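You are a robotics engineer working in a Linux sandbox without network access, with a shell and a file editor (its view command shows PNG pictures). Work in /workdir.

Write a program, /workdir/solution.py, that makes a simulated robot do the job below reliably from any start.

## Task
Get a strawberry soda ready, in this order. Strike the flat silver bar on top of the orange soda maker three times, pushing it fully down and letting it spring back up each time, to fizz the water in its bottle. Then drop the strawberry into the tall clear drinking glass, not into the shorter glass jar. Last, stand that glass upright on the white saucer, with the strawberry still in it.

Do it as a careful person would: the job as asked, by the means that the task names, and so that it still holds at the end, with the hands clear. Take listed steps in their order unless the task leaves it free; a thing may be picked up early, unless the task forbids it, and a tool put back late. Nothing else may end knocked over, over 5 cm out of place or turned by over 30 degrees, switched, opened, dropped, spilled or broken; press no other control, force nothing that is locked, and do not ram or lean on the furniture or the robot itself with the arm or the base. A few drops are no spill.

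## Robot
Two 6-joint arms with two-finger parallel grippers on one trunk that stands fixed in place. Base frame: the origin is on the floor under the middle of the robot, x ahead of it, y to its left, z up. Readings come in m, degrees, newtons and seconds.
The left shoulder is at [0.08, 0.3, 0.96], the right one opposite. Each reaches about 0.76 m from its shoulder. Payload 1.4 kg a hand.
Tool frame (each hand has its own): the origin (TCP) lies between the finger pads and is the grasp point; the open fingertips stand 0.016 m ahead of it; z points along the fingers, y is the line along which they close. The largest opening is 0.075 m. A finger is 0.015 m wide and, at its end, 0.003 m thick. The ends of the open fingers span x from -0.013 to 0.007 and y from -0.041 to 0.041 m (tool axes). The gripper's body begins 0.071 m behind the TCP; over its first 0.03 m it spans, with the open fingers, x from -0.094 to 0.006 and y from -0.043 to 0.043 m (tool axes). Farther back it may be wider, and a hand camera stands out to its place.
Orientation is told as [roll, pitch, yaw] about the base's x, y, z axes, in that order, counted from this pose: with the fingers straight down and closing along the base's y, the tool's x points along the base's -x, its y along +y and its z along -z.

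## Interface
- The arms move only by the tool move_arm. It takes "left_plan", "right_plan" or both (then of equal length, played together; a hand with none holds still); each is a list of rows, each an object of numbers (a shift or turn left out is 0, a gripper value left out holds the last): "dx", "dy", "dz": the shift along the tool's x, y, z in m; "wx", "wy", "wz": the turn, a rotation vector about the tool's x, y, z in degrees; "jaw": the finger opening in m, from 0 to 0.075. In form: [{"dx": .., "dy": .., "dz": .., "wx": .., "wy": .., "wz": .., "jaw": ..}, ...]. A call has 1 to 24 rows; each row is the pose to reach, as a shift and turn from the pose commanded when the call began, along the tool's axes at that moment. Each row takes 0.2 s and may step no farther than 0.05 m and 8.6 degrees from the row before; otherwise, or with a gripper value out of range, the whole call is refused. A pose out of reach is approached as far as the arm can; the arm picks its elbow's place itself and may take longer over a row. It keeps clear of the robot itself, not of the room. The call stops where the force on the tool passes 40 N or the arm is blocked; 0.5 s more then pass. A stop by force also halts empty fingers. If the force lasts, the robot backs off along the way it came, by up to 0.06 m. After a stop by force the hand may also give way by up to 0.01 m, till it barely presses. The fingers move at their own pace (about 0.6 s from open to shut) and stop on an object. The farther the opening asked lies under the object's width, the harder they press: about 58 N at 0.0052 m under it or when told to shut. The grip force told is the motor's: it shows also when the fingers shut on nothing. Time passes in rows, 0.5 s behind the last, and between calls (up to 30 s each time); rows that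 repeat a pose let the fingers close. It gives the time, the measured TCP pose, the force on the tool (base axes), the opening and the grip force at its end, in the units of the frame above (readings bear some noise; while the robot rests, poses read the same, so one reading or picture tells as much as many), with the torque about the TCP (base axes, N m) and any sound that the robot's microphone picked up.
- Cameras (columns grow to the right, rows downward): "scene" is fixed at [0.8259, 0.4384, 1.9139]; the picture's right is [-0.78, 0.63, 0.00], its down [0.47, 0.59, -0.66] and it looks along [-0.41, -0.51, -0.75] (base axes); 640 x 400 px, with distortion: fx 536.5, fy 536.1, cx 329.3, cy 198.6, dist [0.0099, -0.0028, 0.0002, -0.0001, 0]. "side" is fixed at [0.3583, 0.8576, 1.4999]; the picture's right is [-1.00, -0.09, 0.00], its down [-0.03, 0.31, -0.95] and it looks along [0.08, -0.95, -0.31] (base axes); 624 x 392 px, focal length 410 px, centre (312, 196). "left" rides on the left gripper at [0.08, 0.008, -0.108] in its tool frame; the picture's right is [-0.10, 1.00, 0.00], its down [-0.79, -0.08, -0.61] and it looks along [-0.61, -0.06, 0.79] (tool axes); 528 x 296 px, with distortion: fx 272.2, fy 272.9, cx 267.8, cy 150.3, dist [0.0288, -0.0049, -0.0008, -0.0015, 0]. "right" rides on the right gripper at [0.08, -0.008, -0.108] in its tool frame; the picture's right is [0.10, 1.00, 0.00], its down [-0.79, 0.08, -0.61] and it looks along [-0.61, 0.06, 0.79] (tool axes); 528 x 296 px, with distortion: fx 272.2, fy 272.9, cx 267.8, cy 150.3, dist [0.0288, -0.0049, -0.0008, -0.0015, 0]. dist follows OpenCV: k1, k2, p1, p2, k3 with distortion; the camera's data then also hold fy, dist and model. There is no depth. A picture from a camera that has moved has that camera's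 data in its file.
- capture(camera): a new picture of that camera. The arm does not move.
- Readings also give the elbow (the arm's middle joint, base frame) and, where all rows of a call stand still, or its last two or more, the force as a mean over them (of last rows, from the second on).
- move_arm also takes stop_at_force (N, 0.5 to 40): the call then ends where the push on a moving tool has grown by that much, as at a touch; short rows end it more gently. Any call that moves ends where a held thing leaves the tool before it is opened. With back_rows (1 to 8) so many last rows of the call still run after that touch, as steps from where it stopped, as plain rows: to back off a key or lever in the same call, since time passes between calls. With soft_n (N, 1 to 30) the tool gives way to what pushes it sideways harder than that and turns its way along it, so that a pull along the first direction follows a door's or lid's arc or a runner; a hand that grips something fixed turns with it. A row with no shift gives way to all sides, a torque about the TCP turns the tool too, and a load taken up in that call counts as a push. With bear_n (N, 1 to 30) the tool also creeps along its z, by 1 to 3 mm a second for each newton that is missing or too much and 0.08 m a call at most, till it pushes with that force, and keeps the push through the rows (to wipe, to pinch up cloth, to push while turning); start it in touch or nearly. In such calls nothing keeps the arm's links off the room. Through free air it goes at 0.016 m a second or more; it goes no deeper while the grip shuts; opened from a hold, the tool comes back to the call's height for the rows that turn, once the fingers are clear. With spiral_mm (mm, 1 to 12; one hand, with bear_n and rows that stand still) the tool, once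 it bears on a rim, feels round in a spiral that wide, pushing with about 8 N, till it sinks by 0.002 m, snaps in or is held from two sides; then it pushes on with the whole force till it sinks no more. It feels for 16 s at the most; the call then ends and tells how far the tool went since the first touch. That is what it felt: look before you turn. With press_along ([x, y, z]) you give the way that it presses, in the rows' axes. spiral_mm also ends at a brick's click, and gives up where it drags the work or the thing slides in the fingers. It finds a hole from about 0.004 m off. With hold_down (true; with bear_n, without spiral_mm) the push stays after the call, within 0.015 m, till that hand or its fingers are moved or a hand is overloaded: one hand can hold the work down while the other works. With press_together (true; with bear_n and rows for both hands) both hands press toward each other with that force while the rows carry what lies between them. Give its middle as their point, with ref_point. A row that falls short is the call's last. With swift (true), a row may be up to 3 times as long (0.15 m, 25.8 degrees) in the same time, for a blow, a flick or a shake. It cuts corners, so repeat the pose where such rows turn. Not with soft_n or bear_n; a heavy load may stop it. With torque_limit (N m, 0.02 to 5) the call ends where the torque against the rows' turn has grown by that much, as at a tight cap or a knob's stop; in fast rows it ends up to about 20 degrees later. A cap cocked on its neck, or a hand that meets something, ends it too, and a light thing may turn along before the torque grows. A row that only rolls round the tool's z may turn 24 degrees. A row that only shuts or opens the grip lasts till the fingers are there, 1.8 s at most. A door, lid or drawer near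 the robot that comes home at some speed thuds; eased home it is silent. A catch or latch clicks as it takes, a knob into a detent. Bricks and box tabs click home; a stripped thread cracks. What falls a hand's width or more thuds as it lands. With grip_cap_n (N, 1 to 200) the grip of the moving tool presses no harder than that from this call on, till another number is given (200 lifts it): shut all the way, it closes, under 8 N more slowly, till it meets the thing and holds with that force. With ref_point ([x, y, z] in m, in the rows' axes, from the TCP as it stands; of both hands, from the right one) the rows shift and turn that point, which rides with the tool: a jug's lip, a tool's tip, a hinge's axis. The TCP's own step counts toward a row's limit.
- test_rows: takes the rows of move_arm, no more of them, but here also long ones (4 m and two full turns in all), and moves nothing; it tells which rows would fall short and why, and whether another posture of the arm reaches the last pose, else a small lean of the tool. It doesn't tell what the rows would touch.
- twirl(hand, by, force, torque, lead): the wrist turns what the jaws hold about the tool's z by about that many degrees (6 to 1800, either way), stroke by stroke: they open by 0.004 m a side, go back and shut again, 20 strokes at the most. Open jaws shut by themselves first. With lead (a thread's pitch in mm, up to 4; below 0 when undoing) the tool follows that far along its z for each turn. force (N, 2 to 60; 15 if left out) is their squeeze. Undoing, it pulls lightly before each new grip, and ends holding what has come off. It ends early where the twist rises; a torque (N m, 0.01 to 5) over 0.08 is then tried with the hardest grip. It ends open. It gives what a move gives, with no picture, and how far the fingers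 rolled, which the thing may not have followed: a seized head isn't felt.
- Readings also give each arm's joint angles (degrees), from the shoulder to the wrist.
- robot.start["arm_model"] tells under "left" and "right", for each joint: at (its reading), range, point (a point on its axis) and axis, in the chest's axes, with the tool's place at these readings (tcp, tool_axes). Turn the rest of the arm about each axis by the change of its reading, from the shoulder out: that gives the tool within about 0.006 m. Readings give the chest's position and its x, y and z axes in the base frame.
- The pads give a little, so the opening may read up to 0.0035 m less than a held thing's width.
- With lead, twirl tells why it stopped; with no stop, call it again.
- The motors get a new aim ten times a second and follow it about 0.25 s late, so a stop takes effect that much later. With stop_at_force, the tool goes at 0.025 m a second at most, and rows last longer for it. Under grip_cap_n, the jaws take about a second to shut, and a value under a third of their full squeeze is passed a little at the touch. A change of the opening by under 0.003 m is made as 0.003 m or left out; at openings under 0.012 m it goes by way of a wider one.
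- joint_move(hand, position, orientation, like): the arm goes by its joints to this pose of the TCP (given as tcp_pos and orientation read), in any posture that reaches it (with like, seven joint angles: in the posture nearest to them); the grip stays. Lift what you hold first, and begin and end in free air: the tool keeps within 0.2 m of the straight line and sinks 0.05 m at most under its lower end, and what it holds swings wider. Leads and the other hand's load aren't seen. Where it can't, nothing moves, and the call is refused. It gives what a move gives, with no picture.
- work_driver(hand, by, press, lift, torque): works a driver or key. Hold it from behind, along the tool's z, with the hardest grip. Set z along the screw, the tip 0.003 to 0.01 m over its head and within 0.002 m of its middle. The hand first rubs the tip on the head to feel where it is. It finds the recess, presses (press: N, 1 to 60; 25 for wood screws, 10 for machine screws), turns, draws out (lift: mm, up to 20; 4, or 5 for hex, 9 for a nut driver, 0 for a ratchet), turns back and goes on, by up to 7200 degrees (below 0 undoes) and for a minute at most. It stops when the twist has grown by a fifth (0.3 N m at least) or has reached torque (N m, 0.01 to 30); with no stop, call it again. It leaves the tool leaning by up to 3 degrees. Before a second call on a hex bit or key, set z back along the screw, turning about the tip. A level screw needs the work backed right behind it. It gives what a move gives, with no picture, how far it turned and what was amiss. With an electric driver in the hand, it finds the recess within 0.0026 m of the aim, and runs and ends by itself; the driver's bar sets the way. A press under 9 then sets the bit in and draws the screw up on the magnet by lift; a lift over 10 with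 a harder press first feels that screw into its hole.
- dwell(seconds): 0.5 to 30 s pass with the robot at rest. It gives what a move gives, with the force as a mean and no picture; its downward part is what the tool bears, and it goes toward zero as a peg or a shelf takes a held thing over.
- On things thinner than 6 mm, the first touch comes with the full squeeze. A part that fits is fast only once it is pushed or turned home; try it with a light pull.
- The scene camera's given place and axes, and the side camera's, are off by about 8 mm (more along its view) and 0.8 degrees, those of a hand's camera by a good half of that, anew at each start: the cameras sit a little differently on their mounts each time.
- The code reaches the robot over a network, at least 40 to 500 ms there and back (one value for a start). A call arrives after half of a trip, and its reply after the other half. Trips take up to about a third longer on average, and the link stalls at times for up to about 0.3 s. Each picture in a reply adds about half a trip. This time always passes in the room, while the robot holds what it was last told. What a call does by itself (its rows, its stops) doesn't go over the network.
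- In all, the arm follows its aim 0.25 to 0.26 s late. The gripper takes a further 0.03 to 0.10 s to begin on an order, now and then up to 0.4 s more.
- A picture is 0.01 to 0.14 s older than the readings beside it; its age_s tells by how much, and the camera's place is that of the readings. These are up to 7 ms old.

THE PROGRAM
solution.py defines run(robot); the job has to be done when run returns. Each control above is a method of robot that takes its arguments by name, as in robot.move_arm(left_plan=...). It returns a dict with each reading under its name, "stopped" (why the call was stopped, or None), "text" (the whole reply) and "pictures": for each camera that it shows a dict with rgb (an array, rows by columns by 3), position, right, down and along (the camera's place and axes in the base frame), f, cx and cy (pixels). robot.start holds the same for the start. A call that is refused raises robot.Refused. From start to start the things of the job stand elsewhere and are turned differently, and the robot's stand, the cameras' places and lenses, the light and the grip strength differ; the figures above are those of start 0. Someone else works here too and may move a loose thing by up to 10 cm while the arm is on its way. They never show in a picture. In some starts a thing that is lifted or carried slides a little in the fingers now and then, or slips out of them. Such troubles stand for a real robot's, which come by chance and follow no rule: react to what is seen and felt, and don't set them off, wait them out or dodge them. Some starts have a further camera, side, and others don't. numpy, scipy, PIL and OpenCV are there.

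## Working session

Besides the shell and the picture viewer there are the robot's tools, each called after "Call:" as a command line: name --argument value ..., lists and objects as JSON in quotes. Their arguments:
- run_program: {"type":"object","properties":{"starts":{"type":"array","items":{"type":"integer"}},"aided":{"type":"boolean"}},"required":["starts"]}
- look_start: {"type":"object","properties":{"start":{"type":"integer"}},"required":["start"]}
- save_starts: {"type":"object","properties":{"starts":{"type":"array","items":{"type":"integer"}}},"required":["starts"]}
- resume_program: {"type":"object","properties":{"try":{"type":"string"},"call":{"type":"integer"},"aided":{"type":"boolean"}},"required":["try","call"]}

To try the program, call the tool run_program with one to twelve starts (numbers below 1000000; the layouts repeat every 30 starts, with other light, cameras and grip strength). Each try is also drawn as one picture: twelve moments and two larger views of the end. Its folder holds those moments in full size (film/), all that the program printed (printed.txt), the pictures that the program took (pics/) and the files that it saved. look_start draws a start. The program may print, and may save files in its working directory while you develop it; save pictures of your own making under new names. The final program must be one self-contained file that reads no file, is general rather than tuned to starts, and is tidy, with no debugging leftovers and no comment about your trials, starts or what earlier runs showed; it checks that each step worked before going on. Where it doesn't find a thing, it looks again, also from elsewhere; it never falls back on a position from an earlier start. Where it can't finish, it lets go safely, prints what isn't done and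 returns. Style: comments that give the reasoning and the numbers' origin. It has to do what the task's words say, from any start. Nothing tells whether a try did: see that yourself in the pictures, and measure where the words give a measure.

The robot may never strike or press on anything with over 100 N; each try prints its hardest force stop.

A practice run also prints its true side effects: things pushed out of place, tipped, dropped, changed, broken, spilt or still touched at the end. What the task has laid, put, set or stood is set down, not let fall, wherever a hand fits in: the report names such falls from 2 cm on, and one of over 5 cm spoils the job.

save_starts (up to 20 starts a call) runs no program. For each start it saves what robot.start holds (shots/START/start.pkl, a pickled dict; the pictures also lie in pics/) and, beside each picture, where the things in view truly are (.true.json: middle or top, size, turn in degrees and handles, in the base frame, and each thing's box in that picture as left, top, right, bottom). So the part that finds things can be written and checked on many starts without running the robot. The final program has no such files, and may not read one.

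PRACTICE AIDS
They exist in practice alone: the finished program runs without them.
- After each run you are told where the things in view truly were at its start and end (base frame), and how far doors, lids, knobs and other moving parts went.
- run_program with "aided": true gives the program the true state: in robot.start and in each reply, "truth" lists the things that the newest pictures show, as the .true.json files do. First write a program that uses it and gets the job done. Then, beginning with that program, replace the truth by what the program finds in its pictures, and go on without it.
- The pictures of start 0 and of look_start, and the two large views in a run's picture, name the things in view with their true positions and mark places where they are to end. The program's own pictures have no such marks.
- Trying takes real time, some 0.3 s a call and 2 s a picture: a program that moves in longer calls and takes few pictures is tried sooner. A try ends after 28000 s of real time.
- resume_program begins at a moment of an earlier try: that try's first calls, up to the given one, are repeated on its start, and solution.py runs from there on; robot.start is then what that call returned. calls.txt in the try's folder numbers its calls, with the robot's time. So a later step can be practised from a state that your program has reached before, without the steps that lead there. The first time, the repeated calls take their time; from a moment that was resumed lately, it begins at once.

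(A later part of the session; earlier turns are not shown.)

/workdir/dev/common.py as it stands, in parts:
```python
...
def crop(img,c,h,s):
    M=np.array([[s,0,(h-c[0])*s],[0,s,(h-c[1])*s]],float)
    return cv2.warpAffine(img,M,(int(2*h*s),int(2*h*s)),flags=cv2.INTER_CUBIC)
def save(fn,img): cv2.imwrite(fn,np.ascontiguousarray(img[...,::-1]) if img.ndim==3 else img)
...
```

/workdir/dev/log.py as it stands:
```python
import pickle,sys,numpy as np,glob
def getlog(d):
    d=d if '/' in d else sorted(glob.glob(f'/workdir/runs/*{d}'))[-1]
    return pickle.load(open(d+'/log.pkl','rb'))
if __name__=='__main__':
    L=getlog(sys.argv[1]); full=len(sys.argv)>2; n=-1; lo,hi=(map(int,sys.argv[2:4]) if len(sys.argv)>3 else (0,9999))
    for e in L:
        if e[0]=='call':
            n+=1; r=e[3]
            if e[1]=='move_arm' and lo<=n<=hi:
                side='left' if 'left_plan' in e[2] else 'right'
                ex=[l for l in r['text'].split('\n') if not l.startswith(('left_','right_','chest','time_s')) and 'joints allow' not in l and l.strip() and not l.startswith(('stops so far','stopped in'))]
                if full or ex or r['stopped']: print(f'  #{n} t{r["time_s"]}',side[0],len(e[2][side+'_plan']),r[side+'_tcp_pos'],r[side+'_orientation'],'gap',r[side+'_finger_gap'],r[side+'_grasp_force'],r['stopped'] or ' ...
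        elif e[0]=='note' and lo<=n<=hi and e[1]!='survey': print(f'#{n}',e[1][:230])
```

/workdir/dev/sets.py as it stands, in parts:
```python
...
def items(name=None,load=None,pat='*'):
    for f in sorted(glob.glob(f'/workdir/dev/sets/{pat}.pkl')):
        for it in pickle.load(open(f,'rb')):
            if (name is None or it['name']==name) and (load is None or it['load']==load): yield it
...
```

```bash
cd /workdir/dev; ls ../runs/095_start36/film ../runs/095_start36/pics; python3 log.py 095_start36 0 45 | cut -c1-220
```

```text
../runs/095_start36/film:
00_0s.png
01_11s.png
02_21s.png
03_55s.png
04_67s.png
05_81s.png
06_86s.png
07_96s.png
08_109s.png
09_122s.png
10_137s.png
11_151s.png

../runs/095_start36/pics:
000_left.json
000_left.png
000_right.json
000_right.png
000_scene.json
000_scene.png
000_side.json
000_side.png
012_left.json
012_left.png
014_left.json
014_left.png
016_left.json
016_left.png
017_scene.json
017_scene.png
018_side.json
018_side.png
023_right.json
023_right.png
025_right.json
025_right.png
027_right.json
027_right.png
028_scene.json
028_scene.png
029_side.json
029_side.png
037_left.json
037_left.png
042_left.json
042_left.png
044_left.json
044_left.png
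046_left.json
046_left.png
051_left.json
051_left.png
053_left.json
053_left.png
  #1 t1.4 l 4 [0.2968, 0.2977, 1.0064] [-0.3, -4.2, -0.2] gap 0.0749 0.0  
  #2 t2.3 l 2 [0.2976, 0.2979, 1.0516] [-0.2, -13.8, -0.2] gap 0.0749 0.0  
  #3 t3.3 l 2 [0.3125, 0.2976, 1.1067] [-0.1, -24.8, -0.3] gap 0.0749 0.0  
  #4 t4.9 l 5 [0.2637, 0.442, 1.1082] [0.2, -24.7, 35.2] gap 0.0749 0.1  
  #5 t6.4 r 5 [0.2997, -0.3002, 1.0059] [-0.4, -4.2, 0.2] gap 0.0749 0.0  
  #6 t7.4 r 2 [0.299, -0.2998, 1.0511] [-0.1, -13.8, 0.1] gap 0.0749 0.1  
  #7 t8.3 r 2 [0.3113, -0.2991, 1.1046] [-0.2, -24.6, 0.3] gap 0.0749 0.2  
  #8 t9.9 r 5 [0.2659, -0.4424, 1.1073] [-0.3, -24.8, -34.8] gap 0.0749 0.1  
  #9 t11.5 l 5 [0.3064, 0.3414, 1.11] [-0.6, -25.0, 10.0] gap 0.0749 0.0  
  #11 t13.3 l 6 [0.2931, 0.2153, 1.1078] [-0.1, -24.6, -20.1] gap 0.0749 0.1  
  #13 t15.0 l 5 [0.2334, 0.126, 1.1089] [-0.5, -24.8, -45.1] gap 0.0749 0.1  
  #17 t16.3 l 1 [0.2333, 0.1258, 1.1089] [-0.5, -24.7, -45.0] gap 0.0749 0.1  
  #18 t19.1 l 11 [0.2631, 0.4409, 1.1087] [0.3, -24.7, 35.7] gap 0.0749 0.0  
  #19 t20.6 r 5 [0.3054, -0.3433, 1.111] [-0.2, -25.0, -10.1] gap 0.0749 0.0  
  #21 t22.5 r 6 [0.2934, -0.216, 1.1083] [0.1, -24.8, 19.7] gap 0.0749 0.1  
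  #23 t24.1 r 5 [0.2369, -0.1241, 1.11] [0.2, -25.0, 44.6] gap 0.0749 0.0  
#26 leads {saucer: [[0.4946, 0.3768, 0.89], [0.5836, -0.5805, 0.89], [0.7184, -0.4306, 0.89]], glass: [[0.5507, 0.1005, 0.89], [0.7208, -0.2219, 0.89], [0.6015, -0.1228, 0.89]], strawberry: [[0.4579, 0.2609, 0.89], [0.72
  #27 t55.1 r 1 [0.2371, -0.1236, 1.1107] [0.2, -25.1, 44.7] gap 0.0749 0.1  
  #28 t57.9 r 11 [0.2663, -0.4408, 1.1107] [-0.2, -24.9, -34.8] gap 0.0749 0.1  
  #29 t58.6 l 1 [0.2637, 0.4414, 1.1094] [0.3, -24.8, 35.0] gap 0.0749 0.0  
  #30 t60.4 l 6 [0.3092, 0.2767, 1.1108] [0.0, -25.1, -5.4] gap 0.0749 0.0  
  #31 t62.1 l 6 [0.4168, 0.2686, 1.2112] [-0.4, -49.4, -4.3] gap 0.0749 0.0  
#32 soda maker [[[0.7780, 0.2340, 0.8340], 0.7500, 1.0000]] true [0.766, 0.22, 1.245]
  #33 t64.1 l 4 [0.3137, 0.2779, 1.1108] [0.0, -25.4, -4.9] gap 0.0749 0.0  
  #34 t65.1 l 2 [0.3083, 0.3434, 1.1092] [0.1, -25.2, 10.4] gap 0.0749 0.1  
  #35 t66.6 l 5 [0.415, 0.3622, 1.057] [0.0, -14.9, 10.2] gap 0.0749 0.0  
#36 saucer [[[0.4750, 0.3940, 0.8730], 0.7700, 1.0000], [[0.4800, 0.3950, 0.8680], 0.6500, 0.9800]] true [0.492, 0.396, 0.902]
  #37 t68.4 l 4 [0.3819, 0.2695, 1.0549] [-0.3, -14.7, -5.6] gap 0.0749 0.0  
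#38 strawberry [[[0.4400, 0.2710, 0.8830], 0.7800, 1.0000]] true [0.459, 0.263, 0.905]
  #39 t70.1 l 5 [0.4422, 0.1426, 1.0552] [-0.6, -24.6, -22.0] gap 0.0749 0.1  
#40 glass [[[0.5410, 0.1130, 0.8730], 0.7600, 1.0000], [[0.5410, 0.1140, 0.8720], 0.7600, 1.0000]] true [0.55, 0.098, 0.945]
  #41 t74.0 l 5 [0.2959, 0.2049, 1.1117] [-0.4, -25.9, -22.2] gap 0.0749 0.2  
  #42 t75.1 l 3 [0.3105, 0.2723, 1.1099] [-0.1, -25.2, -6.4] gap 0.0749 0.0  
  #43 t76.7 l 5 [0.4453, 0.2575, 1.1533] [-0.1, -49.2, -5.4] gap 0.0749 0.0  
#44 soda maker [[[0.7640, 0.2310, 0.8420], 0.7000, 1.0000]] true [0.766, 0.22, 1.245]
  #45 t78.8 l 5 [0.6108, 0.2374, 1.1918] [-0.3, -63.4, -6.2] gap 0.0499 0.0  
```

```bash
cd /workdir/dev; python3 - <<'E'
from PIL import Image
ims=[Image.open('../runs/095_start36/film/'+n) for n in ('05_81s.png','06_86s.png','07_96s.png','08_109s.png')]
print(ims[0].size)
W,H=ims[0].size
out=Image.new('RGB',(1400,1000))
for i,im in enumerate(ims):
    c=im.crop((int(W*0.17),int(H*0.3),int(W*0.6),int(H*0.79))).resize((700,500),Image.LANCZOS)
    out.paste(c,((i%2)*700,(i//2)*500))
out.save('o.png')
E
cat t80.py; sed -n 330,645p p4_job.py
```

```text
(640, 400)
import sys,glob,os,numpy as np
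from log import getlog
from scipy.spatial.transform import Rotation as Ro
FD=np.diag([-1.,1,-1])
def pose(r,s): return np.array(r[s+'_tcp_pos']),Ro.from_euler('xyz',r[s+'_orientation'],degrees=True).as_matrix()@FD
def tilt(a): return np.degrees(np.arccos(-a[2,2]))
for d in sorted(sum([glob.glob(f'/workdir/runs/{p}_start*') for p in sys.argv[1:]],[])):
    if not os.path.exists(d+'/log.pkl'): continue
    try: L=getlog(d)
    except Exception: continue
    calls=[e for e in L if e[0]=='call']
    if not calls or calls[0][1]!='start': continue
    aim={s:pose(calls[0][3],s) for s in ('left','right')}; exact={s:True for s in aim}; out=[]
    for n,e in enumerate(calls):
        if e[1]!='move_arm': continue
        s='left' if 'left_plan' in e[2] else 'right'; row=e[2][s+'_plan'][-1]; r=e[3]
        o,a=aim[s]; new=(o+a@[row.get(k,0) for k in('dx','dy','dz')], a@Ro.from_rotvec([row.get(k,0) for k in('wx','wy','wz')],degrees=True).as_matrix())
        p,b=pose(r,s)
        if e[2].get('swift') and exact[s]:
            lev=[t.get('now') for t in r.get('truth',[]) if 'lever' in t['name']]
            lag=(p-new[0])*1000; p0=pose(calls[n-1][3],s)[0] if calls[n-1][1]=='move_arm' else p
            st=r['stopped'] or ''; kind='F' if 'force' in st else 'B' if 'blocked' in st else '-'
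            out.append(f"{kind} dn{(o[2]-new[0][2])*1000:.0f} sag{(o[2]-p0[2])*1000:.0f} lag{lag[2]:.0f}/{np.linalg.norm(lag):.0f} dt{tilt(b)-tilt(new[1]):.0f} e{r[s+'_joint angles'][3]:.0f} Fz{r[s+'_force'][2]:.0f} L{lev[0] if lev else '?'}")
        if r['stopped'] or 'out of reach' in r['text']: aim[s]=(p,b); exact[s]=False
        else: aim[s]=new
    if out: print(d.split('/')[-1],' | '.join(out))
        # In free air the aim sinks up to 0.007 more than the hand does; beyond that, the tips have touched.
        for _ in range(8):
            if arm.place[2] > goal[2] - 0.004 and arm.aim[0][2] - arm.place[2] > sag - 0.008:
                arm.shift(arm.place - 0.004 * UP)
        # Fingers that shut on the counter jam and then lurch, which crushes the berry. A light touch
        # can't be felt, but a hand that has risen by more than its links flex is free.
        lowest = arm.place[2]
        note('lowest', arm.place - goal, arm.aim[0][2] - arm.place[2] - sag)  #DEV
        for _ in range(16):
            if arm.place[2] > lowest + 0.0008:
                return
            arm.shift(arm.place + 0.002 * UP)
        raise Setback("the hand is caught")

    def pick_berry(self):
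        plan = self.plan_berry_grip(self.arms, self.places[BERRY])
        berry = self.inspect(BERRY, plan and plan[0])[0].place
        if apart(berry, self.places[GLASS]) < GLASS_RADIUS:
            raise Setback("the strawberry seems to be in the glass after all")
        plan = self.plan_berry_grip([self.working], berry) or self.plan_berry_grip(self.arms, berry)
        # Once dropped or pushed it lies on its side, and rolls away unless taken from above.
        if plan is None or self.handled and apart(berry, self.places[GLASS]) < 0.11:
            self.put_glass_aside()
            raise Setback("the glass was in the way")
        arm, grip, before = plan
        note('berry plan', arm.side, heading_and_tilt(grip[1]), arm.heading_to(grip[0]))  #DEV
        self.travel(arm, *arm.over(*before), jaw=BERRY_JAW)
        arm.line(before[0] + 0.01 * UP, before[1])
        sag = arm.aim[0][2] - arm.place[2]
        goal = grip[0] + self.expect(arm.look(), BERRY, berry, 0.03).place - berry
        arm.settle(goal - 0.025 * grip[1][:, 2], within=0.004)
        self.misses.append(heading_and_tilt(grip[1])[0])
        # Two good looks from this close agree within 0.006; more means that one of them has misjudged it.
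        goal = grip[0] + self.expect(arm.look(), BERRY, berry + goal - grip[0], 0.008).place - berry
        # To the pads it is 0.0263 across as it stands, and up to 0.0305 once it has been pushed over.
        widest, self.handled = 0.0305 if self.handled else 0.0263, True
        self.straddle(arm, goal, sag)
        note('straddle', arm.place - goal)  #DEV
        arm.pinch(BERRY, 5, 0.02, widest)  # 5 N is under the 7 N that would dent it
        # Held by its ends it tends to squirt out, so other headings are tried first.
        if arm.gap > 0.028 and len(self.misses) < 3:
            arm.release(BERRY_JAW)
            raise Setback("the strawberry lies lengthwise between the fingers")
        # It goes straight up at first, for the counter's edge may be close behind it.
        arm.shift(arm.place + 0.03 * UP, pace=0.015)
        self.misses = []

    def lay_berry(self, arm, spots):
        """Lay the berry on the first of these spots that the hand gets at."""
        for spot in spots:
            plan = self.plan_berry_grip([arm], spot)
            if plan:
                _, grip, before = plan
                self.travel(arm, *arm.over(*before))
                arm.line(*before)
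                arm.settle(grip[0] + 0.006 * UP, within=0.004)
                arm.release(BERRY_JAW)
                self.places[BERRY] = spot
                return
        raise Unfinished("there is no room to lay the strawberry down")

    def release_berry(self, arm):
        """Bring the berry just over the rim and let go, if the glass is still seen under it."""
        glass, _ = self.inspect(GLASS, arm)
        heading = arm.heading_to(glass.place) + self.swerve
        # At 25 degrees or more, the gripper's body hardly juts out beyond the glass.
        pose = arm.steepest(flat(glass.point(GLASS_HEIGHT * UP)) + (TRAVEL_HEIGHT + 0.01) * UP, heading, 25)
        if pose is None or heading_and_tilt(pose[1])[1] > 75:
            self.lay_berry(arm, self.free_spots(GLASS, SAUCER))
            raise Setback("the glass is out of this arm's reach")
        arm.glide(*pose)
        arm.settle(glass.point((GLASS_HEIGHT + 0.035) * UP) - arm.axes @ BERRY_PAD, within=0.003)
        glass = self.expect(arm.look(), GLASS, glass.place, 0.025)
        arm.settle(glass.point((GLASS_HEIGHT + 0.035) * UP) - arm.axes @ BERRY_PAD, within=0.005)
        arm.release(arm.gap + 0.015)

    def see_berry_in(self, glass, view):
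        self.berry_in = False
        for berry in find_berries(view, glass.place, 0.1):
            # Where the line of sight meets the level at which a berry lies in the glass. Inside,
            # that is within 0.014 of the axis; outside, 0.036 or more from it.
            ray, up = berry.place + BERRY_RADIUS * UP - view.eye, glass.axes[:, 2]
            middle = glass.point((GLASS_FLOOR + BERRY_RADIUS) * UP)
            off = np.linalg.norm(view.eye + ray * ((middle - view.eye) @ up) / (ray @ up) - middle)
            note('in glass?', off, berry.score)  #DEV
            if off < 0.026 and berry.score > 0.3:
                self.berry_in, self.places[BERRY] = True, glass.place
        return self.berry_in

    def drop_berry(self):
        arm = next((arm for arm in self.arms if arm.load), None)
        if arm is None:
            if self.see_berry_in(*self.inspect(GLASS)):
                return True
            self.pick_berry()
            arm = self.working
        try:
            self.release_berry(arm)
        finally:
            self.places[BERRY] = flat(arm.place) + COUNTER * UP  # whether it was let go or slipped out
        return False

    # The glass

    def glass_poses(self, arm, foot):
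        """The best (gripping pose, pose before it) for a glass that stands or is to stand here, or None."""
        best, least = None, np.inf
        for swerve, tilt in itertools.product(range(-60, 61, 10), (50, 55, 60)):
            heading = arm.heading_to(foot) + swerve
            grip = foot + GLASS_WAIST * UP, attitude(heading, tilt)
            before = grip[0] - 0.065 * toward(heading), grip[1]
            cost = abs(swerve - self.swerve) / 40 + abs(tilt - 55) / 10
            # Sagging under the glass, the hand is aimed up to 0.025 higher than it carries.
            if cost > least or not (arm.reaches(grip[0] + (CARRY_LIFT + 0.025) * UP, grip[1])
                                    and arm.reaches(*before) and arm.over(*before)):
                continue
            room = self.clearance(arm, [grip, before], WIDE_OPEN, foot, SAUCER)
            cost += 100 * max(0.02 - room, 0)
            if room > 0.002 and cost < least:
                best, least = (grip, before), cost
        return best

    def carrier(self, goal):
        """The arm that takes the glass there with the least stretch, and its heading there; or None."""
        glass = self.places[GLASS]
        for arm in sorted(self.arms, key=lambda arm: max(apart(arm.base, glass), apart(arm.base, goal))):
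            poses = self.glass_poses(arm, glass) and self.glass_poses(arm, goal)
            if poses:
                return arm, heading_and_tilt(poses[0][1])[0]
        return None

    def sight_saucer(self, arm, heading):
        """See the saucer from about the pose that will stand the glass on it, where the arm errs alike."""
        planned = self.places[SAUCER]
        saucer, _ = self.inspect(SAUCER, arm)
        if apart(saucer.place, planned) > 0.04:
            raise Setback("the saucer isn't where it was")
        for back, swerve in itertools.product((0.075, 0.115), (0, -15, 15, -30, 30)):
            # Any closer or higher, and the saucer leaves the picture.
            low = (saucer.place - back * toward(heading + swerve) + (GLASS_WAIST + 0.015) * UP,
                   attitude(heading + swerve, 55))
            if (arm.reaches(*low) and arm.over(*low)
                    and self.clearance(arm, [low], WIDE_OPEN, saucer.place, GLASS) > 0.02):
                self.travel(arm, *arm.over(*low))
                arm.line(*low)
                return self.expect(arm.look(), SAUCER, saucer.place, 0.03)
        return saucer

    def grip_glass(self, arm):
        """Slide the open fingers round the glass, with 0.004 to spare a side, and shut them."""
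        planned = self.inspect(GLASS, arm)[0].place
        poses = self.glass_poses(arm, planned)
        if poses is None:
            raise Setback("the glass is out of this arm's reach")
        grip, before = poses
        self.travel(arm, *arm.over(*before))
        arm.line(before[0] + 0.005 * UP, before[1])
        self.at_glass = True
        for back in (0.055, 0.04, 0.0):
            glass = self.expect(arm.look(), GLASS, planned, 0.035)
            arm.settle(glass.point(GLASS_WAIST * UP) - back * unit(grip[0] - before[0]), within=0.0015 if back else 0.004)
        arm.grip(GLASS, 25, 0.06, 0.074)
        # The fingers have centred it between them.
        self.hold = Hold((glass.place - arm.place) @ arm.axes * [1, 0, 1], heading_and_tilt(arm.axes)[1])

    def carry_glass(self, arm, goal, heading):
        """Lift the glass and take it over the goal, in short hops with a look before each."""
        start = flat(arm.place + arm.axes @ self.hold.foot) + self.places[GLASS][2] * UP
        # The appliances stand at the back, so it goes sideways at the nearer of the two distances.
        near, far = sorted((start, goal), key=lambda place: place[0])
        corners = np.array([start, [near[0], far[1], far[2]], goal])
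        count = 2 + int(np.abs(goal - start).sum() / 0.06)
        for place, turn in zip(along(corners, count), np.linspace(heading_and_tilt(arm.axes)[0], heading, count)):
            if self.berry_in:
                self.hold.watch(arm)
            arm.settle(*self.hold.pose(place + CARRY_LIFT * UP, turn), within=0.008)
            if self.berry_in and apart(place, self.places[SAUCER]) > SAUCER_RADIUS + GLASS_RADIUS + 0.02:
                self.places[GLASS] = place  # the latest spot where it can be put down

    def lower_glass(self, arm, place, heading):
        """Bring the glass from its carrying height down onto this place."""
        if self.berry_in:
            self.hold.watch(arm)
        arm.settle(*self.hold.pose(place + 0.03 * UP, heading), within=0.003)
        over = self.hold.pose(place + 0.015 * UP, heading)
        arm.shift(*over)
        self.touch_down(arm, *over)

    @staticmethod
    def touch_down(arm, over, axes):
        """Sink straight down from this pose till what is under the glass has taken its weight."""
        # The glass weighs the hand down by up to 0.02, so the aim goes on that far after the touch.
        sag = arm.aim[0][2] - arm.place[2]
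        for _ in range(14):
            arm.shift(flat(over) + (arm.place[2] - 0.007) * UP, axes)
            note('lower', arm.place[2] - over[2] + 0.015, arm.aim[0] - arm.place, heading_and_tilt(arm.axes), arm.gap)  #DEV
            if arm.aim[0][2] - arm.place[2] < sag - 0.022:
                break

    def leave_glass(self, arm):
        arm.release(WIDE_OPEN)
        self.at_glass = False
        arm.shift(arm.place - 0.07 * toward(heading_and_tilt(arm.axes)[0]), pace=0.012)

    def stand_glass(self, arm, spot, heading):
        """Stand the held glass on a bare spot of the counter."""
        self.carry_glass(arm, spot, heading)
        self.lower_glass(arm, spot, heading)
        self.places[GLASS] = spot
        self.leave_glass(arm)

    def put_glass_aside(self):
        """Stand the glass near the middle, where it is in nothing's way and both arms reach it."""
        for spot in self.free_spots(BERRY, SAUCER):
            carrier = self.carrier(spot)
            if carrier:
                self.grip_glass(carrier[0])
                return self.stand_glass(carrier[0], spot, carrier[1])
        raise Unfinished("no hand can get at the glass")

    def place_glass(self):
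        glass, view = self.inspect(GLASS)
        if not self.see_berry_in(glass, view):
            self.persist(self.drop_berry)
            return False
        if apart(glass.place, self.places[SAUCER]) < 0.05:
            # The glass stands flat within 0.014 of the saucer's middle; beyond, it leans on the slope.
            saucer = self.spot(view, SAUCER, glass.place)
            note('on saucer?', saucer and apart(saucer.place, glass.place))  #DEV
            if saucer and apart(saucer.place, glass.place) < 0.014:
                return True
        if not any(self.glass_poses(arm, self.places[SAUCER]) for arm in self.arms):
            self.inspect(SAUCER)
            raise Setback("no hand can get at the saucer")
        carrier = self.carrier(self.places[SAUCER])
        if carrier is None:
            self.put_glass_aside()
            return False
        arm, heading = carrier
        saucer = self.sight_saucer(arm, heading)
        self.grip_glass(arm)
        self.carry_glass(arm, saucer.place, heading)
        self.lower_glass(arm, saucer.point(SAUCER_FLOOR * UP), heading)
        # Only this low does the camera see the saucer again, half of it and through the glass.
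        self.expect(arm.look().trust(saucer), SAUCER, saucer.place, 0.018)
        self.places[GLASS] = self.places[BERRY] = saucer.place
        self.leave_glass(arm)
        return False

    # The whole

    def put_glass_back(self):
        """A glass that a setback has left in the hand goes down where that is safe, or else where it is."""
        arm = self.working
        if arm is None or arm.load != GLASS:
            return
        self.hold.setbacks += 1
        # With no berry in it to watch, a slide shows only when the glass meets the counter and stops the arm.
        if self.berry_in and self.hold.setbacks < 5:
            return self.stand_glass(arm, self.places[GLASS], heading_and_tilt(arm.axes)[0])
        self.places[GLASS] = flat(arm.place + arm.axes @ self.hold.foot) + COUNTER * UP
        with contextlib.suppress(Setback):  # a stop on the way down means that it stands, too
            self.touch_down(arm, arm.place, arm.axes)
        self.leave_glass(arm)

    def draw_back(self):
        """A low, empty hand opens and draws back the way it came."""
        arm = self.working
        if arm is None or arm.load:
            return
        if self.at_glass:
            self.leave_glass(arm)
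        elif arm.place[2] < COUNTER + GLASS_HEIGHT:
            arm.release(np.clip(arm.gap, BERRY_JAW, WIDE_OPEN))
            arm.shift(arm.place - 0.03 * arm.axes[:, 2])

    def persist(self, step):
        """Repeat a step till it sees that it is done."""
        trouble, self.swerve = "it doesn't look done", 0
        for _ in range(12):
            try:
                self.put_glass_back()
                if step():
                    return
            except Setback as setback:
                trouble = setback
                note('SETBACK', setback)  #DEV
                with contextlib.suppress(Setback):
                    self.draw_back()
        raise Unfinished(trouble)

    def finish(self):
        """Put down the berry if it is still held, and take the hands away."""
        for arm in self.arms:
            if arm.load == BERRY:
                self.lay_berry(arm, [self.places[BERRY], *self.free_spots(GLASS, SAUCER)])
        if self.working:
            self.park()
        return True


def run(robot):
    job = Job(robot)
    steps = [("find the things", job.get_ready), ("strike the bar three times", job.fizz),
             ("drop the strawberry into the glass", job.drop_berry),
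             ("stand the glass on the saucer", job.place_glass)]
    try:
        while steps:
            job.persist(steps[0][1])
            steps.pop(0)
    except (Unfinished, robot.Refused) as trouble:
        print(f"Not done: {'; '.join(name for name, _ in steps)} ({trouble}).")
    try:
        job.persist(job.finish)
    except (Unfinished, robot.Refused) as trouble:
        print(f"The hands aren't clear ({trouble}).")
```

View /workdir/dev/o.png

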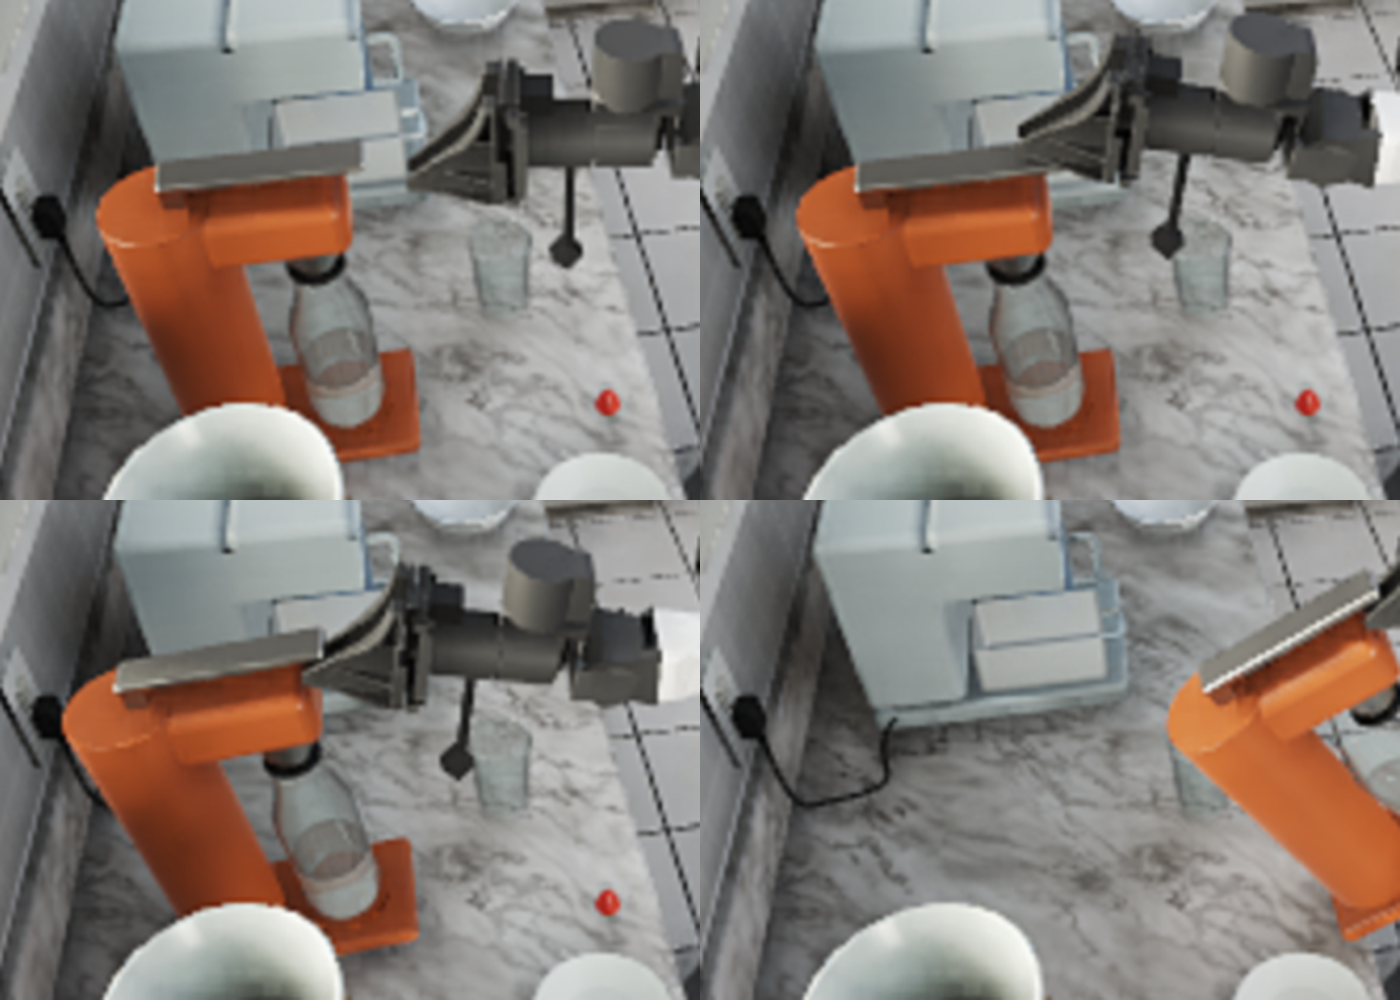

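```bash
cd /workdir/dev; diff old/p4_job_c11.py p4_job.py; python3 t80.py 095 078 062; grep -n "BAR_END" p0_head.py p1_vis.py p2_find.py
```

```text
286,288c286,288
<         # So it is aimed 0.09 past the stop, and it is no mishap if it then calls itself blocked.
<         # Three rows make 0.25 m/s; a faster hand meets the stop with over 40 N.
<         down = arm.aim[0] - 0.15 * UP + 0.012 * toward(heading), attitude(heading, tilt - 12)
---
>         # So it is aimed 0.08 past the stop, and it is no mishap if it then calls itself blocked.
>         # Three rows make 0.22 m/s; with two, the hand meets the stop with over 40 N.
>         down = arm.aim[0] - 0.13 * UP + 0.012 * toward(heading), attitude(heading, tilt - 12)
293,294c293,294
<         if not replies[0]["stopped"] and arm.place[2] < down[0][2] + 0.085:
<             replies.append(arm.follow([(flat(down[0]) + (arm.place[2] - 0.09) * UP, down[1])], swift=True))
---
>         if not replies[0]["stopped"] and arm.place[2] < down[0][2] + 0.078:
>             replies.append(arm.follow([(flat(down[0]) + (arm.place[2] - 0.088) * UP, down[1])], swift=True))
361,362d360
<         goal = grip[0] + self.expect(arm.look(), BERRY, berry + goal - grip[0], 0.02).place - berry
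<         self.handled = True
363a362,365
>         # Two good looks from this close agree within 0.006; more means that one of them has misjudged it.
>         goal = grip[0] + self.expect(arm.look(), BERRY, berry + goal - grip[0], 0.008).place - berry
>         # To the pads it is 0.0263 across as it stands, and up to 0.0305 once it has been pushed over.
>         widest, self.handled = 0.0305 if self.handled else 0.0263, True
366,370c368,372
<         # 5 N stays under the 7 N that would dent it; a slacker grip is apt to tighten with a jerk. Across,
<         # it is 0.027 at most; held by its ends it tends to squirt out, so other headings are tried first.
<         arm.grip(BERRY, 5, 0.018, 0.028 if len(self.misses) < 3 else 0.036)
<         # Fingers that stay told to shut tighten by 0.003 at a time, which crushes it. So they are told
<         # to stop 0.001 from here: twice their own error, lest they open instead.
---
>         arm.pinch(BERRY, 5, 0.02, widest)  # 5 N is under the 7 N that would dent it
>         # Held by its ends it tends to squirt out, so other headings are tried first.
>         if arm.gap > 0.028 and len(self.misses) < 3:
>             arm.release(BERRY_JAW)
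>             raise Setback("the strawberry lies lengthwise between the fingers")
372c374
<         arm.shift(arm.place + 0.03 * UP, pace=0.015, jaw=arm.gap - 0.001)
---
>         arm.shift(arm.place + 0.03 * UP, pace=0.015)
078_start14 B dn130 sag-4 lag101/101 dt16 e74 Fz1 L1.7
078_start16 B dn130 sag-3 lag102/103 dt16 e64 Fz0 L2.1
078_start18 B dn130 sag-5 lag108/109 dt18 e67 Fz1 L1.8
078_start25 B dn130 sag-3 lag112/113 dt19 e60 Fz0 L2.1
078_start26 B dn130 sag6 lag97/99 dt16 e61 Fz2 L1.1
078_start38 - dn130 sag-4 lag96/97 dt15 e62 Fz12 L7.3 | - dn130 sag-1 lag89/91 dt15 e63 Fz9 L7.3 | - dn130 sag-9 lag86/88 dt13 e64 Fz10 L7.3
078_start52 - dn130 sag-5 lag91/94 dt14 e66 Fz8 L7.3 | - dn130 sag-1 lag84/87 dt13 e66 Fz8 L7.3 | - dn130 sag-4 lag84/87 dt14 e66 Fz9 L7.3
078_start66 B dn130 sag3 lag95/95 dt16 e59 Fz-0 L2.0
078_start70 - dn130 sag-5 lag83/83 dt13 e75 Fz11 L7.3 | - dn130 sag-7 lag78/78 dt13 e75 Fz9 L7.3 | - dn130 sag1 lag78/78 dt13 e75 Fz9 L7.3
078_start72 - dn130 sag-6 lag92/93 dt15 e65 Fz10 L7.3 | - dn130 sag-3 lag85/86 dt13 e65 Fz8 L7.3 | - dn130 sag-9 lag86/86 dt14 e66 Fz8 L7.3
095_start36 B dn130 sag-5 lag132/133 dt21 e64 Fz-0 L1.6
095_start38 B dn130 sag-5 lag118/121 dt19 e65 Fz0 L1.5
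095_start41 - dn130 sag-4 lag88/89 dt14 e63 Fz8 L7.3 | - dn130 sag-10 lag89/90 dt14 e61 Fz7 L7.3 | - dn130 sag-1 lag85/86 dt14 e61 Fz8 L7.3
095_start43 - dn130 sag-2 lag80/81 dt13 e74 Fz4 L7.3 | - dn130 sag1 lag77/78 dt12 e72 Fz9 L7.3 | - dn11 sag-77 lag89/89 dt14 e75 Fz9 L7.3 | - dn130 sag-9 lag79/79 dt13 e74 Fz9 L7.3
095_start50 - dn130 sag-7 lag81/82 dt13 e71 Fz6 L7.3 | - dn130 sag-8 lag77/78 dt12 e70 Fz8 L7.3 | - dn11 sag-77 lag89/89 dt14 e73 Fz8 L7.3 | - dn130 sag-8 lag77/78 dt13 e70 Fz10 L7.3 | - dn11 sag-77 lag88/89 dt14 e73 Fz10 L7.3
095_start52 - dn130 sag0 lag83/86 dt13 e66 Fz9 L7.3 | - dn130 sag-3 lag79/81 dt12 e65 Fz9 L7.3 | - dn130 sag-5 lag80/83 dt13 e67 Fz8 L7.3
095_start66 B dn130 sag-7 lag111/112 dt18 e66 Fz-0 L1.1
095_start70 - dn130 sag-5 lag82/82 dt14 e76 Fz10 L7.3 | - dn130 sag-7 lag78/78 dt13 e75 Fz10 L7.3 | - dn10 sag-78 lag89/89 dt15 e77 Fz10 L7.3 | - dn130 sag-8 lag77/78 dt13 e75 Fz10 L7.3 | - dn11 sag-77 lag89/89 dt15 e78 Fz8 L7.3
095_start71 B dn130 sag-5 lag109/111 dt18 e65 Fz0 L1.4
095_start73 - dn130 sag-6 lag84/84 dt14 e73 Fz10 L7.3 | - dn130 sag-1 lag80/80 dt13 e73 Fz9 L7.3 | - dn130 sag-5 lag78/79 dt13 e73 Fz9 L7.3
095_start74 - dn130 sag-1 lag82/82 dt13 e75 Fz9 L7.3 | B dn130 sag-1 lag90/90 dt15 e74 Fz1 L1.7
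095_start75 - dn130 sag-2 lag83/84 dt13 e65 Fz9 L7.3 | - dn130 sag-1 lag86/87 dt13 e63 Fz9 L7.3 | - dn130 sag-9 lag87/89 dt14 e64 Fz8 L7.3
p2_find.py:249:BAR_END = np.array([-0.09, 0.0, 0.362])  # on top of the bar, 0.01 from its free end
```

```bash
cd /workdir/dev; python3 - <<'E'
from log import getlog
import numpy as np
L=getlog('/workdir/runs/095_start36')
calls=[e for e in L if e[0]=='call']
for n in range(49,65):
    e=calls[n]
    print(n,e[1],{k:(v if k!='left_plan' else [{a:round(b,4) for a,b in r.items()} for r in v]) for k,v in e[2].items()})
    r=e[3]
    print('   ',r['left_tcp_pos'],r['left_orientation'],r['left_force'],r['left_wrist_torque'],r['left_joint angles'])
    for t in r.get('truth',[]):
        if 'soda maker'==t['name'] or 'lever' in t['name']: print('      ',{k:v for k,v in t.items() if k not in('box','boxes')})
E
```

```text
49 move_arm {'left_plan': [{'dx': 0.007, 'dy': -0.0014, 'dz': 0.025, 'wx': 0.0, 'wy': 0.0, 'wz': 0.0}, {'dx': 0.014, 'dy': -0.0027, 'dz': 0.05, 'wx': 0.0, 'wy': 0.0, 'wz': 0.0}]}
    [0.7111, 0.2216, 1.2591] [-179.6, -78.7, 172.7] [-8.3, 1.2, -3.8] [-0.03, -0.05, -0.11] [6.9, 35.2, 0.0, 50.3, -6.8, 90.0, 0.1]
       {'name': 'soda maker lever', 'centre': [0.766, 0.22, 1.245], 'handles': [[0.69, 0.22, 1.252]], 'moves': 'turns', 'axis': [0.0, -1.0, 0.0], 'pivot': [0.83, 0.22, 1.235], 'now': -0.0, 'shut_open': [0.0, 8.0]}
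       {'name': 'soda maker', 'centre': [0.78, 0.22, 1.055], 'size': [0.13, 0.24, 0.33], 'yaw': -90.0, 'tilt': 0, 'foot_top_z': [0.89, 1.22]}
50 move_arm {'left_plan': [{'dx': 0.0106, 'dy': -0.0005, 'dz': -0.0017, 'wx': 0.0, 'wy': 0.0, 'wz': 0.0}]}
    [0.7136, 0.2204, 1.2441] [-179.4, -79.0, 172.5] [2.3, -1.0, 2.4] [-0.03, 0.12, -0.06] [7.0, 34.7, 0.0, 54.3, -10.0, 90.1, 0.1]
       {'name': 'soda maker lever', 'centre': [0.766, 0.22, 1.245], 'handles': [[0.69, 0.22, 1.252]], 'moves': 'turns', 'axis': [0.0, -1.0, 0.0], 'pivot': [0.83, 0.22, 1.235], 'now': 0.1, 'shut_open': [0.0, 8.0]}
       {'name': 'soda maker', 'centre': [0.78, 0.22, 1.055], 'size': [0.13, 0.24, 0.33], 'yaw': -90.0, 'tilt': 0, 'foot_top_z': [0.89, 1.22]}
51 move_arm {'left_plan': [{'dx': 0.0434, 'dy': 0.0, 'dz': -0.0036, 'wx': 0.0, 'wy': 4.0, 'wz': 0.0}, {'dx': 0.0867, 'dy': -0.0, 'dz': -0.0072, 'wx': 0.0, 'wy': 8.0, 'wz': 0.0}, {'dx': 0.1301, 'dy': -0.0, 'dz': -0.0108, 'wx': 0.0, 'wy': 12.0, 'wz': 0.0}], 'swift': True}
    [0.7144, 0.2206, 1.2417] [-178.8, -70.9, 172.0] [-1.0, -0.5, -0.3] [-0.05, -0.08, -0.06] [6.9, 33.8, 0.0, 64.2, -27.2, 90.2, 0.4]
       {'name': 'soda maker lever', 'centre': [0.765, 0.22, 1.243], 'handles': [[0.69, 0.22, 1.248]], 'moves': 'turns', 'axis': [0.0, -1.0, 0.0], 'pivot': [0.83, 0.22, 1.235], 'now': 1.6, 'shut_open': [0.0, 8.0]}
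       {'name': 'soda maker', 'centre': [0.78, 0.22, 1.055], 'size': [0.13, 0.24, 0.33], 'yaw': -90.0, 'tilt': 0, 'foot_top_z': [0.89, 1.22]}
52 move_arm {'left_plan': [{'dx': -0.0084, 'dy': -0.0, 'dz': 0.0012, 'wx': -0.0304, 'wy': 4.5478, 'wz': 0.2109}, {'dx': -0.0168, 'dy': -0.0001, 'dz': 0.0024, 'wx': -0.0608, 'wy': 9.0955, 'wz': 0.4218}]}
    [0.7122, 0.2209, 1.2481] [-178.0, -82.9, 171.2] [-10.0, 1.1, -4.9] [-0.04, -0.17, -0.04] [7.0, 36.7, 0.0, 46.0, 0.2, 90.3, 0.2]
       {'name': 'soda maker lever', 'centre': [0.766, 0.22, 1.245], 'handles': [[0.69, 0.22, 1.252]], 'moves': 'turns', 'axis': [0.0, -1.0, 0.0], 'pivot': [0.83, 0.22, 1.235], 'now': -0.0, 'shut_open': [0.0, 8.0]}
       {'name': 'soda maker', 'centre': [0.78, 0.22, 1.055], 'size': [0.13, 0.24, 0.33], 'yaw': -90.0, 'tilt': 0, 'foot_top_z': [0.89, 1.22]}
53 move_arm {'left_plan': [{'dx': 0.0001, 'dy': -0.0, 'dz': -0.0253, 'wx': -0.0017, 'wy': -0.7361, 'wz': -0.0005}, {'dx': 0.0002, 'dy': -0.0, 'dz': -0.0506, 'wx': -0.0034, 'wy': -1.4721, 'wz': -0.0009}]}
    [0.6682, 0.2276, 1.2334] [-179.0, -81.7, 172.5] [8.5, -0.6, 2.1] [-0.01, -0.11, 0.03] [6.9, 22.0, 0.0, 73.2, -13.5, 90.5, 0.1]
       {'name': 'soda maker lever', 'centre': [0.765, 0.22, 1.245], 'handles': [[0.69, 0.22, 1.252]], 'moves': 'turns', 'axis': [0.0, -1.0, 0.0], 'pivot': [0.83, 0.22, 1.235], 'now': -0.0, 'shut_open': [0.0, 8.0]}
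       {'name': 'soda maker', 'centre': [0.78, 0.22, 1.055], 'size': [0.13, 0.24, 0.33], 'yaw': -90.0, 'tilt': 0, 'foot_top_z': [0.89, 1.22]}
54 move_arm {'left_plan': [{'dx': -0.0036, 'dy': -0.0007, 'dz': 0.0227, 'wx': 0.0, 'wy': 0.0, 'wz': 0.0}, {'dx': -0.0072, 'dy': -0.0015, 'dz': 0.0454, 'wx': 0.0, 'wy': 0.0, 'wz': 0.0}]}
    [0.7046, 0.222, 1.2575] [-179.1, -81.7, 172.5] [-7.9, 2.3, -3.5] [-0.04, -0.05, -0.02] [7.0, 34.3, 0.0, 49.0, -1.6, 90.5, 0.1]
       {'name': 'soda maker lever', 'centre': [0.765, 0.22, 1.245], 'handles': [[0.69, 0.22, 1.252]], 'moves': 'turns', 'axis': [0.0, -1.0, 0.0], 'pivot': [0.83, 0.22, 1.235], 'now': -0.0, 'shut_open': [0.0, 8.0]}
       {'name': 'soda maker', 'centre': [0.78, 0.22, 1.055], 'size': [0.13, 0.24, 0.33], 'yaw': -90.0, 'tilt': 0, 'foot_top_z': [0.89, 1.22]}
55 move_arm {'left_plan': [{'dx': 0.0101, 'dy': -0.0002, 'dz': 0.005, 'wx': 0.0, 'wy': 0.0, 'wz': 0.0}]}
    [0.7106, 0.2208, 1.2476] [-179.0, -82.0, 172.5] [5.6, 0.2, 4.5] [-0.01, 0.11, -0.07] [7.1, 35.5, 0.0, 49.1, -2.5, 90.5, 0.1]
       {'name': 'soda maker lever', 'centre': [0.765, 0.22, 1.245], 'handles': [[0.69, 0.22, 1.252]], 'moves': 'turns', 'axis': [0.0, -1.0, 0.0], 'pivot': [0.83, 0.22, 1.235], 'now': -0.0, 'shut_open': [0.0, 8.0]}
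       {'name': 'soda maker', 'centre': [0.78, 0.22, 1.055], 'size': [0.13, 0.24, 0.33], 'yaw': -90.0, 'tilt': 0, 'foot_top_z': [0.89, 1.22]}
56 move_arm {'left_plan': [{'dx': 0.0434, 'dy': 0.0, 'dz': -0.0036, 'wx': 0.0, 'wy': 4.0, 'wz': 0.0}, {'dx': 0.0867, 'dy': -0.0, 'dz': -0.0072, 'wx': 0.0, 'wy': 8.0, 'wz': 0.0}, {'dx': 0.1301, 'dy': -0.0, 'dz': -0.0108, 'wx': 0.0, 'wy': 12.0, 'wz': 0.0}], 'swift': True}
    [0.7137, 0.2206, 1.2402] [-178.2, -72.2, 171.7] [0.4, 0.3, 1.1] [-0.02, -0.07, -0.02] [7.1, 33.5, 0.0, 63.7, -25.0, 90.7, 0.4]
       {'name': 'soda maker lever', 'centre': [0.765, 0.22, 1.242], 'handles': [[0.689, 0.22, 1.247]], 'moves': 'turns', 'axis': [0.0, -1.0, 0.0], 'pivot': [0.83, 0.22, 1.235], 'now': 2.0, 'shut_open': [0.0, 8.0]}
       {'name': 'soda maker', 'centre': [0.78, 0.22, 1.055], 'size': [0.13, 0.24, 0.33], 'yaw': -90.0, 'tilt': 0, 'foot_top_z': [0.89, 1.22]}
57 move_arm {'left_plan': [{'dx': -0.0181, 'dy': -0.0, 'dz': 0.0031, 'wx': 0.2443, 'wy': 7.7923, 'wz': 0.5068}]}
    [0.7124, 0.2219, 1.2496] [-177.8, -82.5, 171.4] [-7.0, 0.6, -3.3] [-0.05, -0.17, 0.02] [7.0, 36.6, 0.0, 46.2, -0.3, 90.6, 0.2]
       {'name': 'soda maker lever', 'centre': [0.765, 0.22, 1.245], 'handles': [[0.69, 0.22, 1.252]], 'moves': 'turns', 'axis': [0.0, -1.0, 0.0], 'pivot': [0.83, 0.22, 1.235], 'now': -0.0, 'shut_open': [0.0, 8.0]}
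       {'name': 'soda maker', 'centre': [0.78, 0.22, 1.055], 'size': [0.13, 0.24, 0.33], 'yaw': -90.0, 'tilt': 0, 'foot_top_z': [0.89, 1.22]}
58 move_arm {'left_plan': [{'dx': 0.0007, 'dy': -0.0, 'dz': -0.0254, 'wx': -0.0011, 'wy': -0.5362, 'wz': 0.0015}, {'dx': 0.0014, 'dy': -0.0, 'dz': -0.0508, 'wx': -0.0022, 'wy': -1.0723, 'wz': 0.003}]}
    [0.6685, 0.2277, 1.2351] [-177.8, -81.9, 171.4] [6.7, 0.0, 2.3] [-0.11, -0.12, 0.02] [6.9, 22.1, 0.0, 72.5, -12.7, 90.6, 0.2]
       {'name': 'soda maker lever', 'centre': [0.764, 0.22, 1.245], 'handles': [[0.689, 0.22, 1.252]], 'moves': 'turns', 'axis': [0.0, -1.0, 0.0], 'pivot': [0.829, 0.22, 1.235], 'now': -0.0, 'shut_open': [0.0, 8.0]}
       {'name': 'soda maker', 'centre': [0.779, 0.22, 1.055], 'size': [0.13, 0.24, 0.33], 'yaw': -90.0, 'tilt': 0, 'foot_top_z': [0.89, 1.22]}
59 move_arm {'left_plan': [{'dx': -0.0028, 'dy': -0.0008, 'dz': 0.0224, 'wx': 0.0, 'wy': 0.0, 'wz': 0.0}, {'dx': -0.0056, 'dy': -0.0016, 'dz': 0.0448, 'wx': 0.0, 'wy': 0.0, 'wz': 0.0}]}
    [0.7008, 0.2242, 1.2507] [-177.3, -83.3, 171.5] [-14.7, 3.1, -6.1] [-0.06, -0.01, 0.0] [7.1, 33.0, 0.0, 51.1, -0.8, 91.3, 0.2]
       {'name': 'soda maker lever', 'centre': [0.792, 0.22, 1.254], 'handles': [[0.718, 0.22, 1.267]], 'moves': 'turns', 'axis': [0.0, -1.0, 0.0], 'pivot': [0.856, 0.22, 1.239], 'now': -0.0, 'shut_open': [0.0, 8.0]}
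       {'name': 'soda maker', 'centre': [0.792, 0.22, 1.064], 'size': [0.13, 0.24, 0.33], 'yaw': -90.0, 'tilt': 4, 'foot_top_z': [0.89, 1.238]}
60 move_arm {'left_plan': [{'dx': 0.0042, 'dy': -0.0019, 'dz': 0.0101, 'wx': 0.0, 'wy': 0.0, 'wz': 0.0}]}
    [0.7103, 0.224, 1.2549] [-177.8, -82.3, 172.3] [-15.2, 2.1, -5.0] [-0.03, -0.02, 0.06] [7.1, 36.4, 0.0, 45.5, 0.3, 91.6, 0.1]
       {'name': 'soda maker lever', 'centre': [0.801, 0.22, 1.256], 'handles': [[0.726, 0.22, 1.271]], 'moves': 'turns', 'axis': [0.0, -1.0, 0.0], 'pivot': [0.864, 0.22, 1.24], 'now': -0.0, 'shut_open': [0.0, 8.0]}
       {'name': 'soda maker', 'centre': [0.796, 0.22, 1.066], 'size': [0.13, 0.24, 0.33], 'yaw': -90.0, 'tilt': 6, 'foot_top_z': [0.89, 1.243]}
61 move_arm {'left_plan': [{'dx': 0.0434, 'dy': 0.0, 'dz': -0.0036, 'wx': 0.0, 'wy': 4.0, 'wz': 0.0}, {'dx': 0.0867, 'dy': 0.0, 'dz': -0.0072, 'wx': 0.0, 'wy': 8.0, 'wz': 0.0}, {'dx': 0.1301, 'dy': 0.0, 'dz': -0.0108, 'wx': 0.0, 'wy': 12.0, 'wz': 0.0}], 'swift': True}
    [0.7155, 0.2237, 1.2139] [179.2, -81.5, 175.4] [-5.0, 0.3, -3.1] [-0.05, -0.7, -0.05] [7.1, 33.9, 0.0, 60.1, -12.4, 91.7, -0.4]
       {'name': 'soda maker lever', 'centre': [0.784, 0.22, 1.251], 'handles': [[0.709, 0.22, 1.263]], 'moves': 'turns', 'axis': [0.0, -1.0, 0.0], 'pivot': [0.848, 0.22, 1.238], 'now': -0.0, 'shut_open': [0.0, 8.0]}
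       {'name': 'soda maker', 'centre': [0.788, 0.22, 1.061], 'size': [0.13, 0.24, 0.33], 'yaw': -90.0, 'tilt': 3, 'foot_top_z': [0.89, 1.232]}
62 move_arm {'left_plan': [{'dx': -0.0446, 'dy': -0.003, 'dz': 0.0026, 'wx': 1.2742, 'wy': -1.5021, 'wz': -0.3273}]}
    [0.7246, 0.2231, 1.2222] [178.1, -84.1, 176.1] [-1.9, 0.1, -8.1] [-0.12, -1.67, 0.05] [6.9, 38.6, 0.0, 47.9, -2.5, 91.2, -0.3]
       {'name': 'soda maker lever', 'centre': [0.795, 0.219, 1.255], 'handles': [[0.72, 0.219, 1.268]], 'moves': 'turns', 'axis': [0.0, -1.0, 0.0], 'pivot': [0.859, 0.22, 1.24], 'now': -0.0, 'shut_open': [0.0, 8.0]}
       {'name': 'soda maker', 'centre': [0.793, 0.219, 1.065], 'size': [0.13, 0.24, 0.33], 'yaw': -90.0, 'tilt': 5, 'foot_top_z': [0.89, 1.239]}
63 move_arm {'left_plan': [{'dx': 0.008, 'dy': 0.0012, 'dz': -0.0241, 'wx': 0.0, 'wy': 3.3333, 'wz': -0.0}, {'dx': 0.016, 'dy': 0.0024, 'dz': -0.0481, 'wx': 0.0, 'wy': 6.6667, 'wz': -0.0}, {'dx': 0.024, 'dy': 0.0036, 'dz': -0.0722, 'wx': 0.0, 'wy': 10.0, 'wz': -0.0}]}
    [0.6632, 0.2315, 1.2237] [175.0, -86.2, 178.9] [10.0, -1.6, -3.6] [-0.13, -2.57, 0.11] [6.7, 21.4, 0.0, 71.9, -7.1, 90.6, -0.4]
       {'name': 'soda maker lever', 'centre': [0.735, 0.225, 1.257], 'handles': [[0.661, 0.225, 1.272]], 'moves': 'turns', 'axis': [0.0, -1.0, 0.0], 'pivot': [0.798, 0.225, 1.24], 'now': -0.0, 'shut_open': [0.0, 8.0]}
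       {'name': 'soda maker', 'centre': [0.73, 0.225, 1.067], 'size': [0.13, 0.24, 0.33], 'yaw': -90.0, 'tilt': 6, 'foot_top_z': [0.89, 1.243]}
64 move_arm {'left_plan': [{'dx': 0.0121, 'dy': -0.0001, 'dz': -0.0176, 'wx': -0.0192, 'wy': 5.6125, 'wz': -0.0301}, {'dx': 0.0241, 'dy': -0.0002, 'dz': -0.0378, 'wx': -0.0382, 'wy': 11.2251, 'wz': -0.0568}, {'dx': 0.0358, 'dy': -0.0003, 'dz': -0.0605, 'wx': -0.057, 'wy': 16.8376, 'wz': -0.0801}, {'dx': 0.0469, 'dy': -0.0004, 'dz': -0.0857, 'wx': -0.0755, 'wy': 22.4502, 'wz': -0.1}, {'dx': 0.0574, 'dy': -0.0006, 'dz': -0.1131, 'wx': -0.0936, 'wy': 28.0628, 'wz': -0.1166}, {'dx': 0.0669, 'dy': -0.0007, 'dz': -0.1426, 'wx': -0.1112, 'wy': 33.6754, 'wz': -0.1298}, {'dx': 0.0755, 'dy': -0.0008, 'dz': -0.1741, 'wx': -0.1282, 'wy': 39.288, 'wz': -0.1396}, {'dx': 0.0828, 'dy': -0.001, 'dz': -0.2073, 'wx': -0.1446, 'wy': 44.9007, 'wz': -0.146}, {'dx': 0.0888, 'dy': -0.0011, 'dz': -0.2421, 'wx': -0.1601, 'wy': 50.5133, 'wz': -0.149}, {'dx': 0.0934, 'dy': -0.0012, 'dz': -0.2782, 'wx': -0.1747, 'wy': 56.1259, 'wz': -0.1487}, {'dx': 0.0964, 'dy': -0.0013, 'dz': -0.3153, 'wx': -0.1883, 'wy': 61.7386, 'wz': -0.1449}, {'dx': 0.0978, 'dy': -0.0014, 'dz': -0.3533, 'wx': -0.2008, 'wy': 67.3512, 'wz': -0.1378}]}
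    [0.4666, 0.2578, 1.2679] [-4.1, -74.5, -0.1] [5.2, 0.2, 1.3] [-0.06, 0.23, -0.04] [6.6, -7.0, 0.0, 73.6, 38.9, 92.2, 1.7]
       {'name': 'soda maker lever', 'centre': [0.538, 0.254, 1.257], 'handles': [[0.48, 0.252, 1.307]], 'moves': 'turns', 'axis': [0.03, -1.0, 0.0], 'pivot': [0.585, 0.256, 1.212], 'now': -0.0, 'shut_open': [0.0, 8.0]}
       {'name': 'soda maker', 'centre': [0.44, 0.251, 1.094], 'size': [0.13, 0.24, 0.33], 'yaw': -88.0, 'tilt': 35, 'foot_top_z': [0.89, 1.298]}
```

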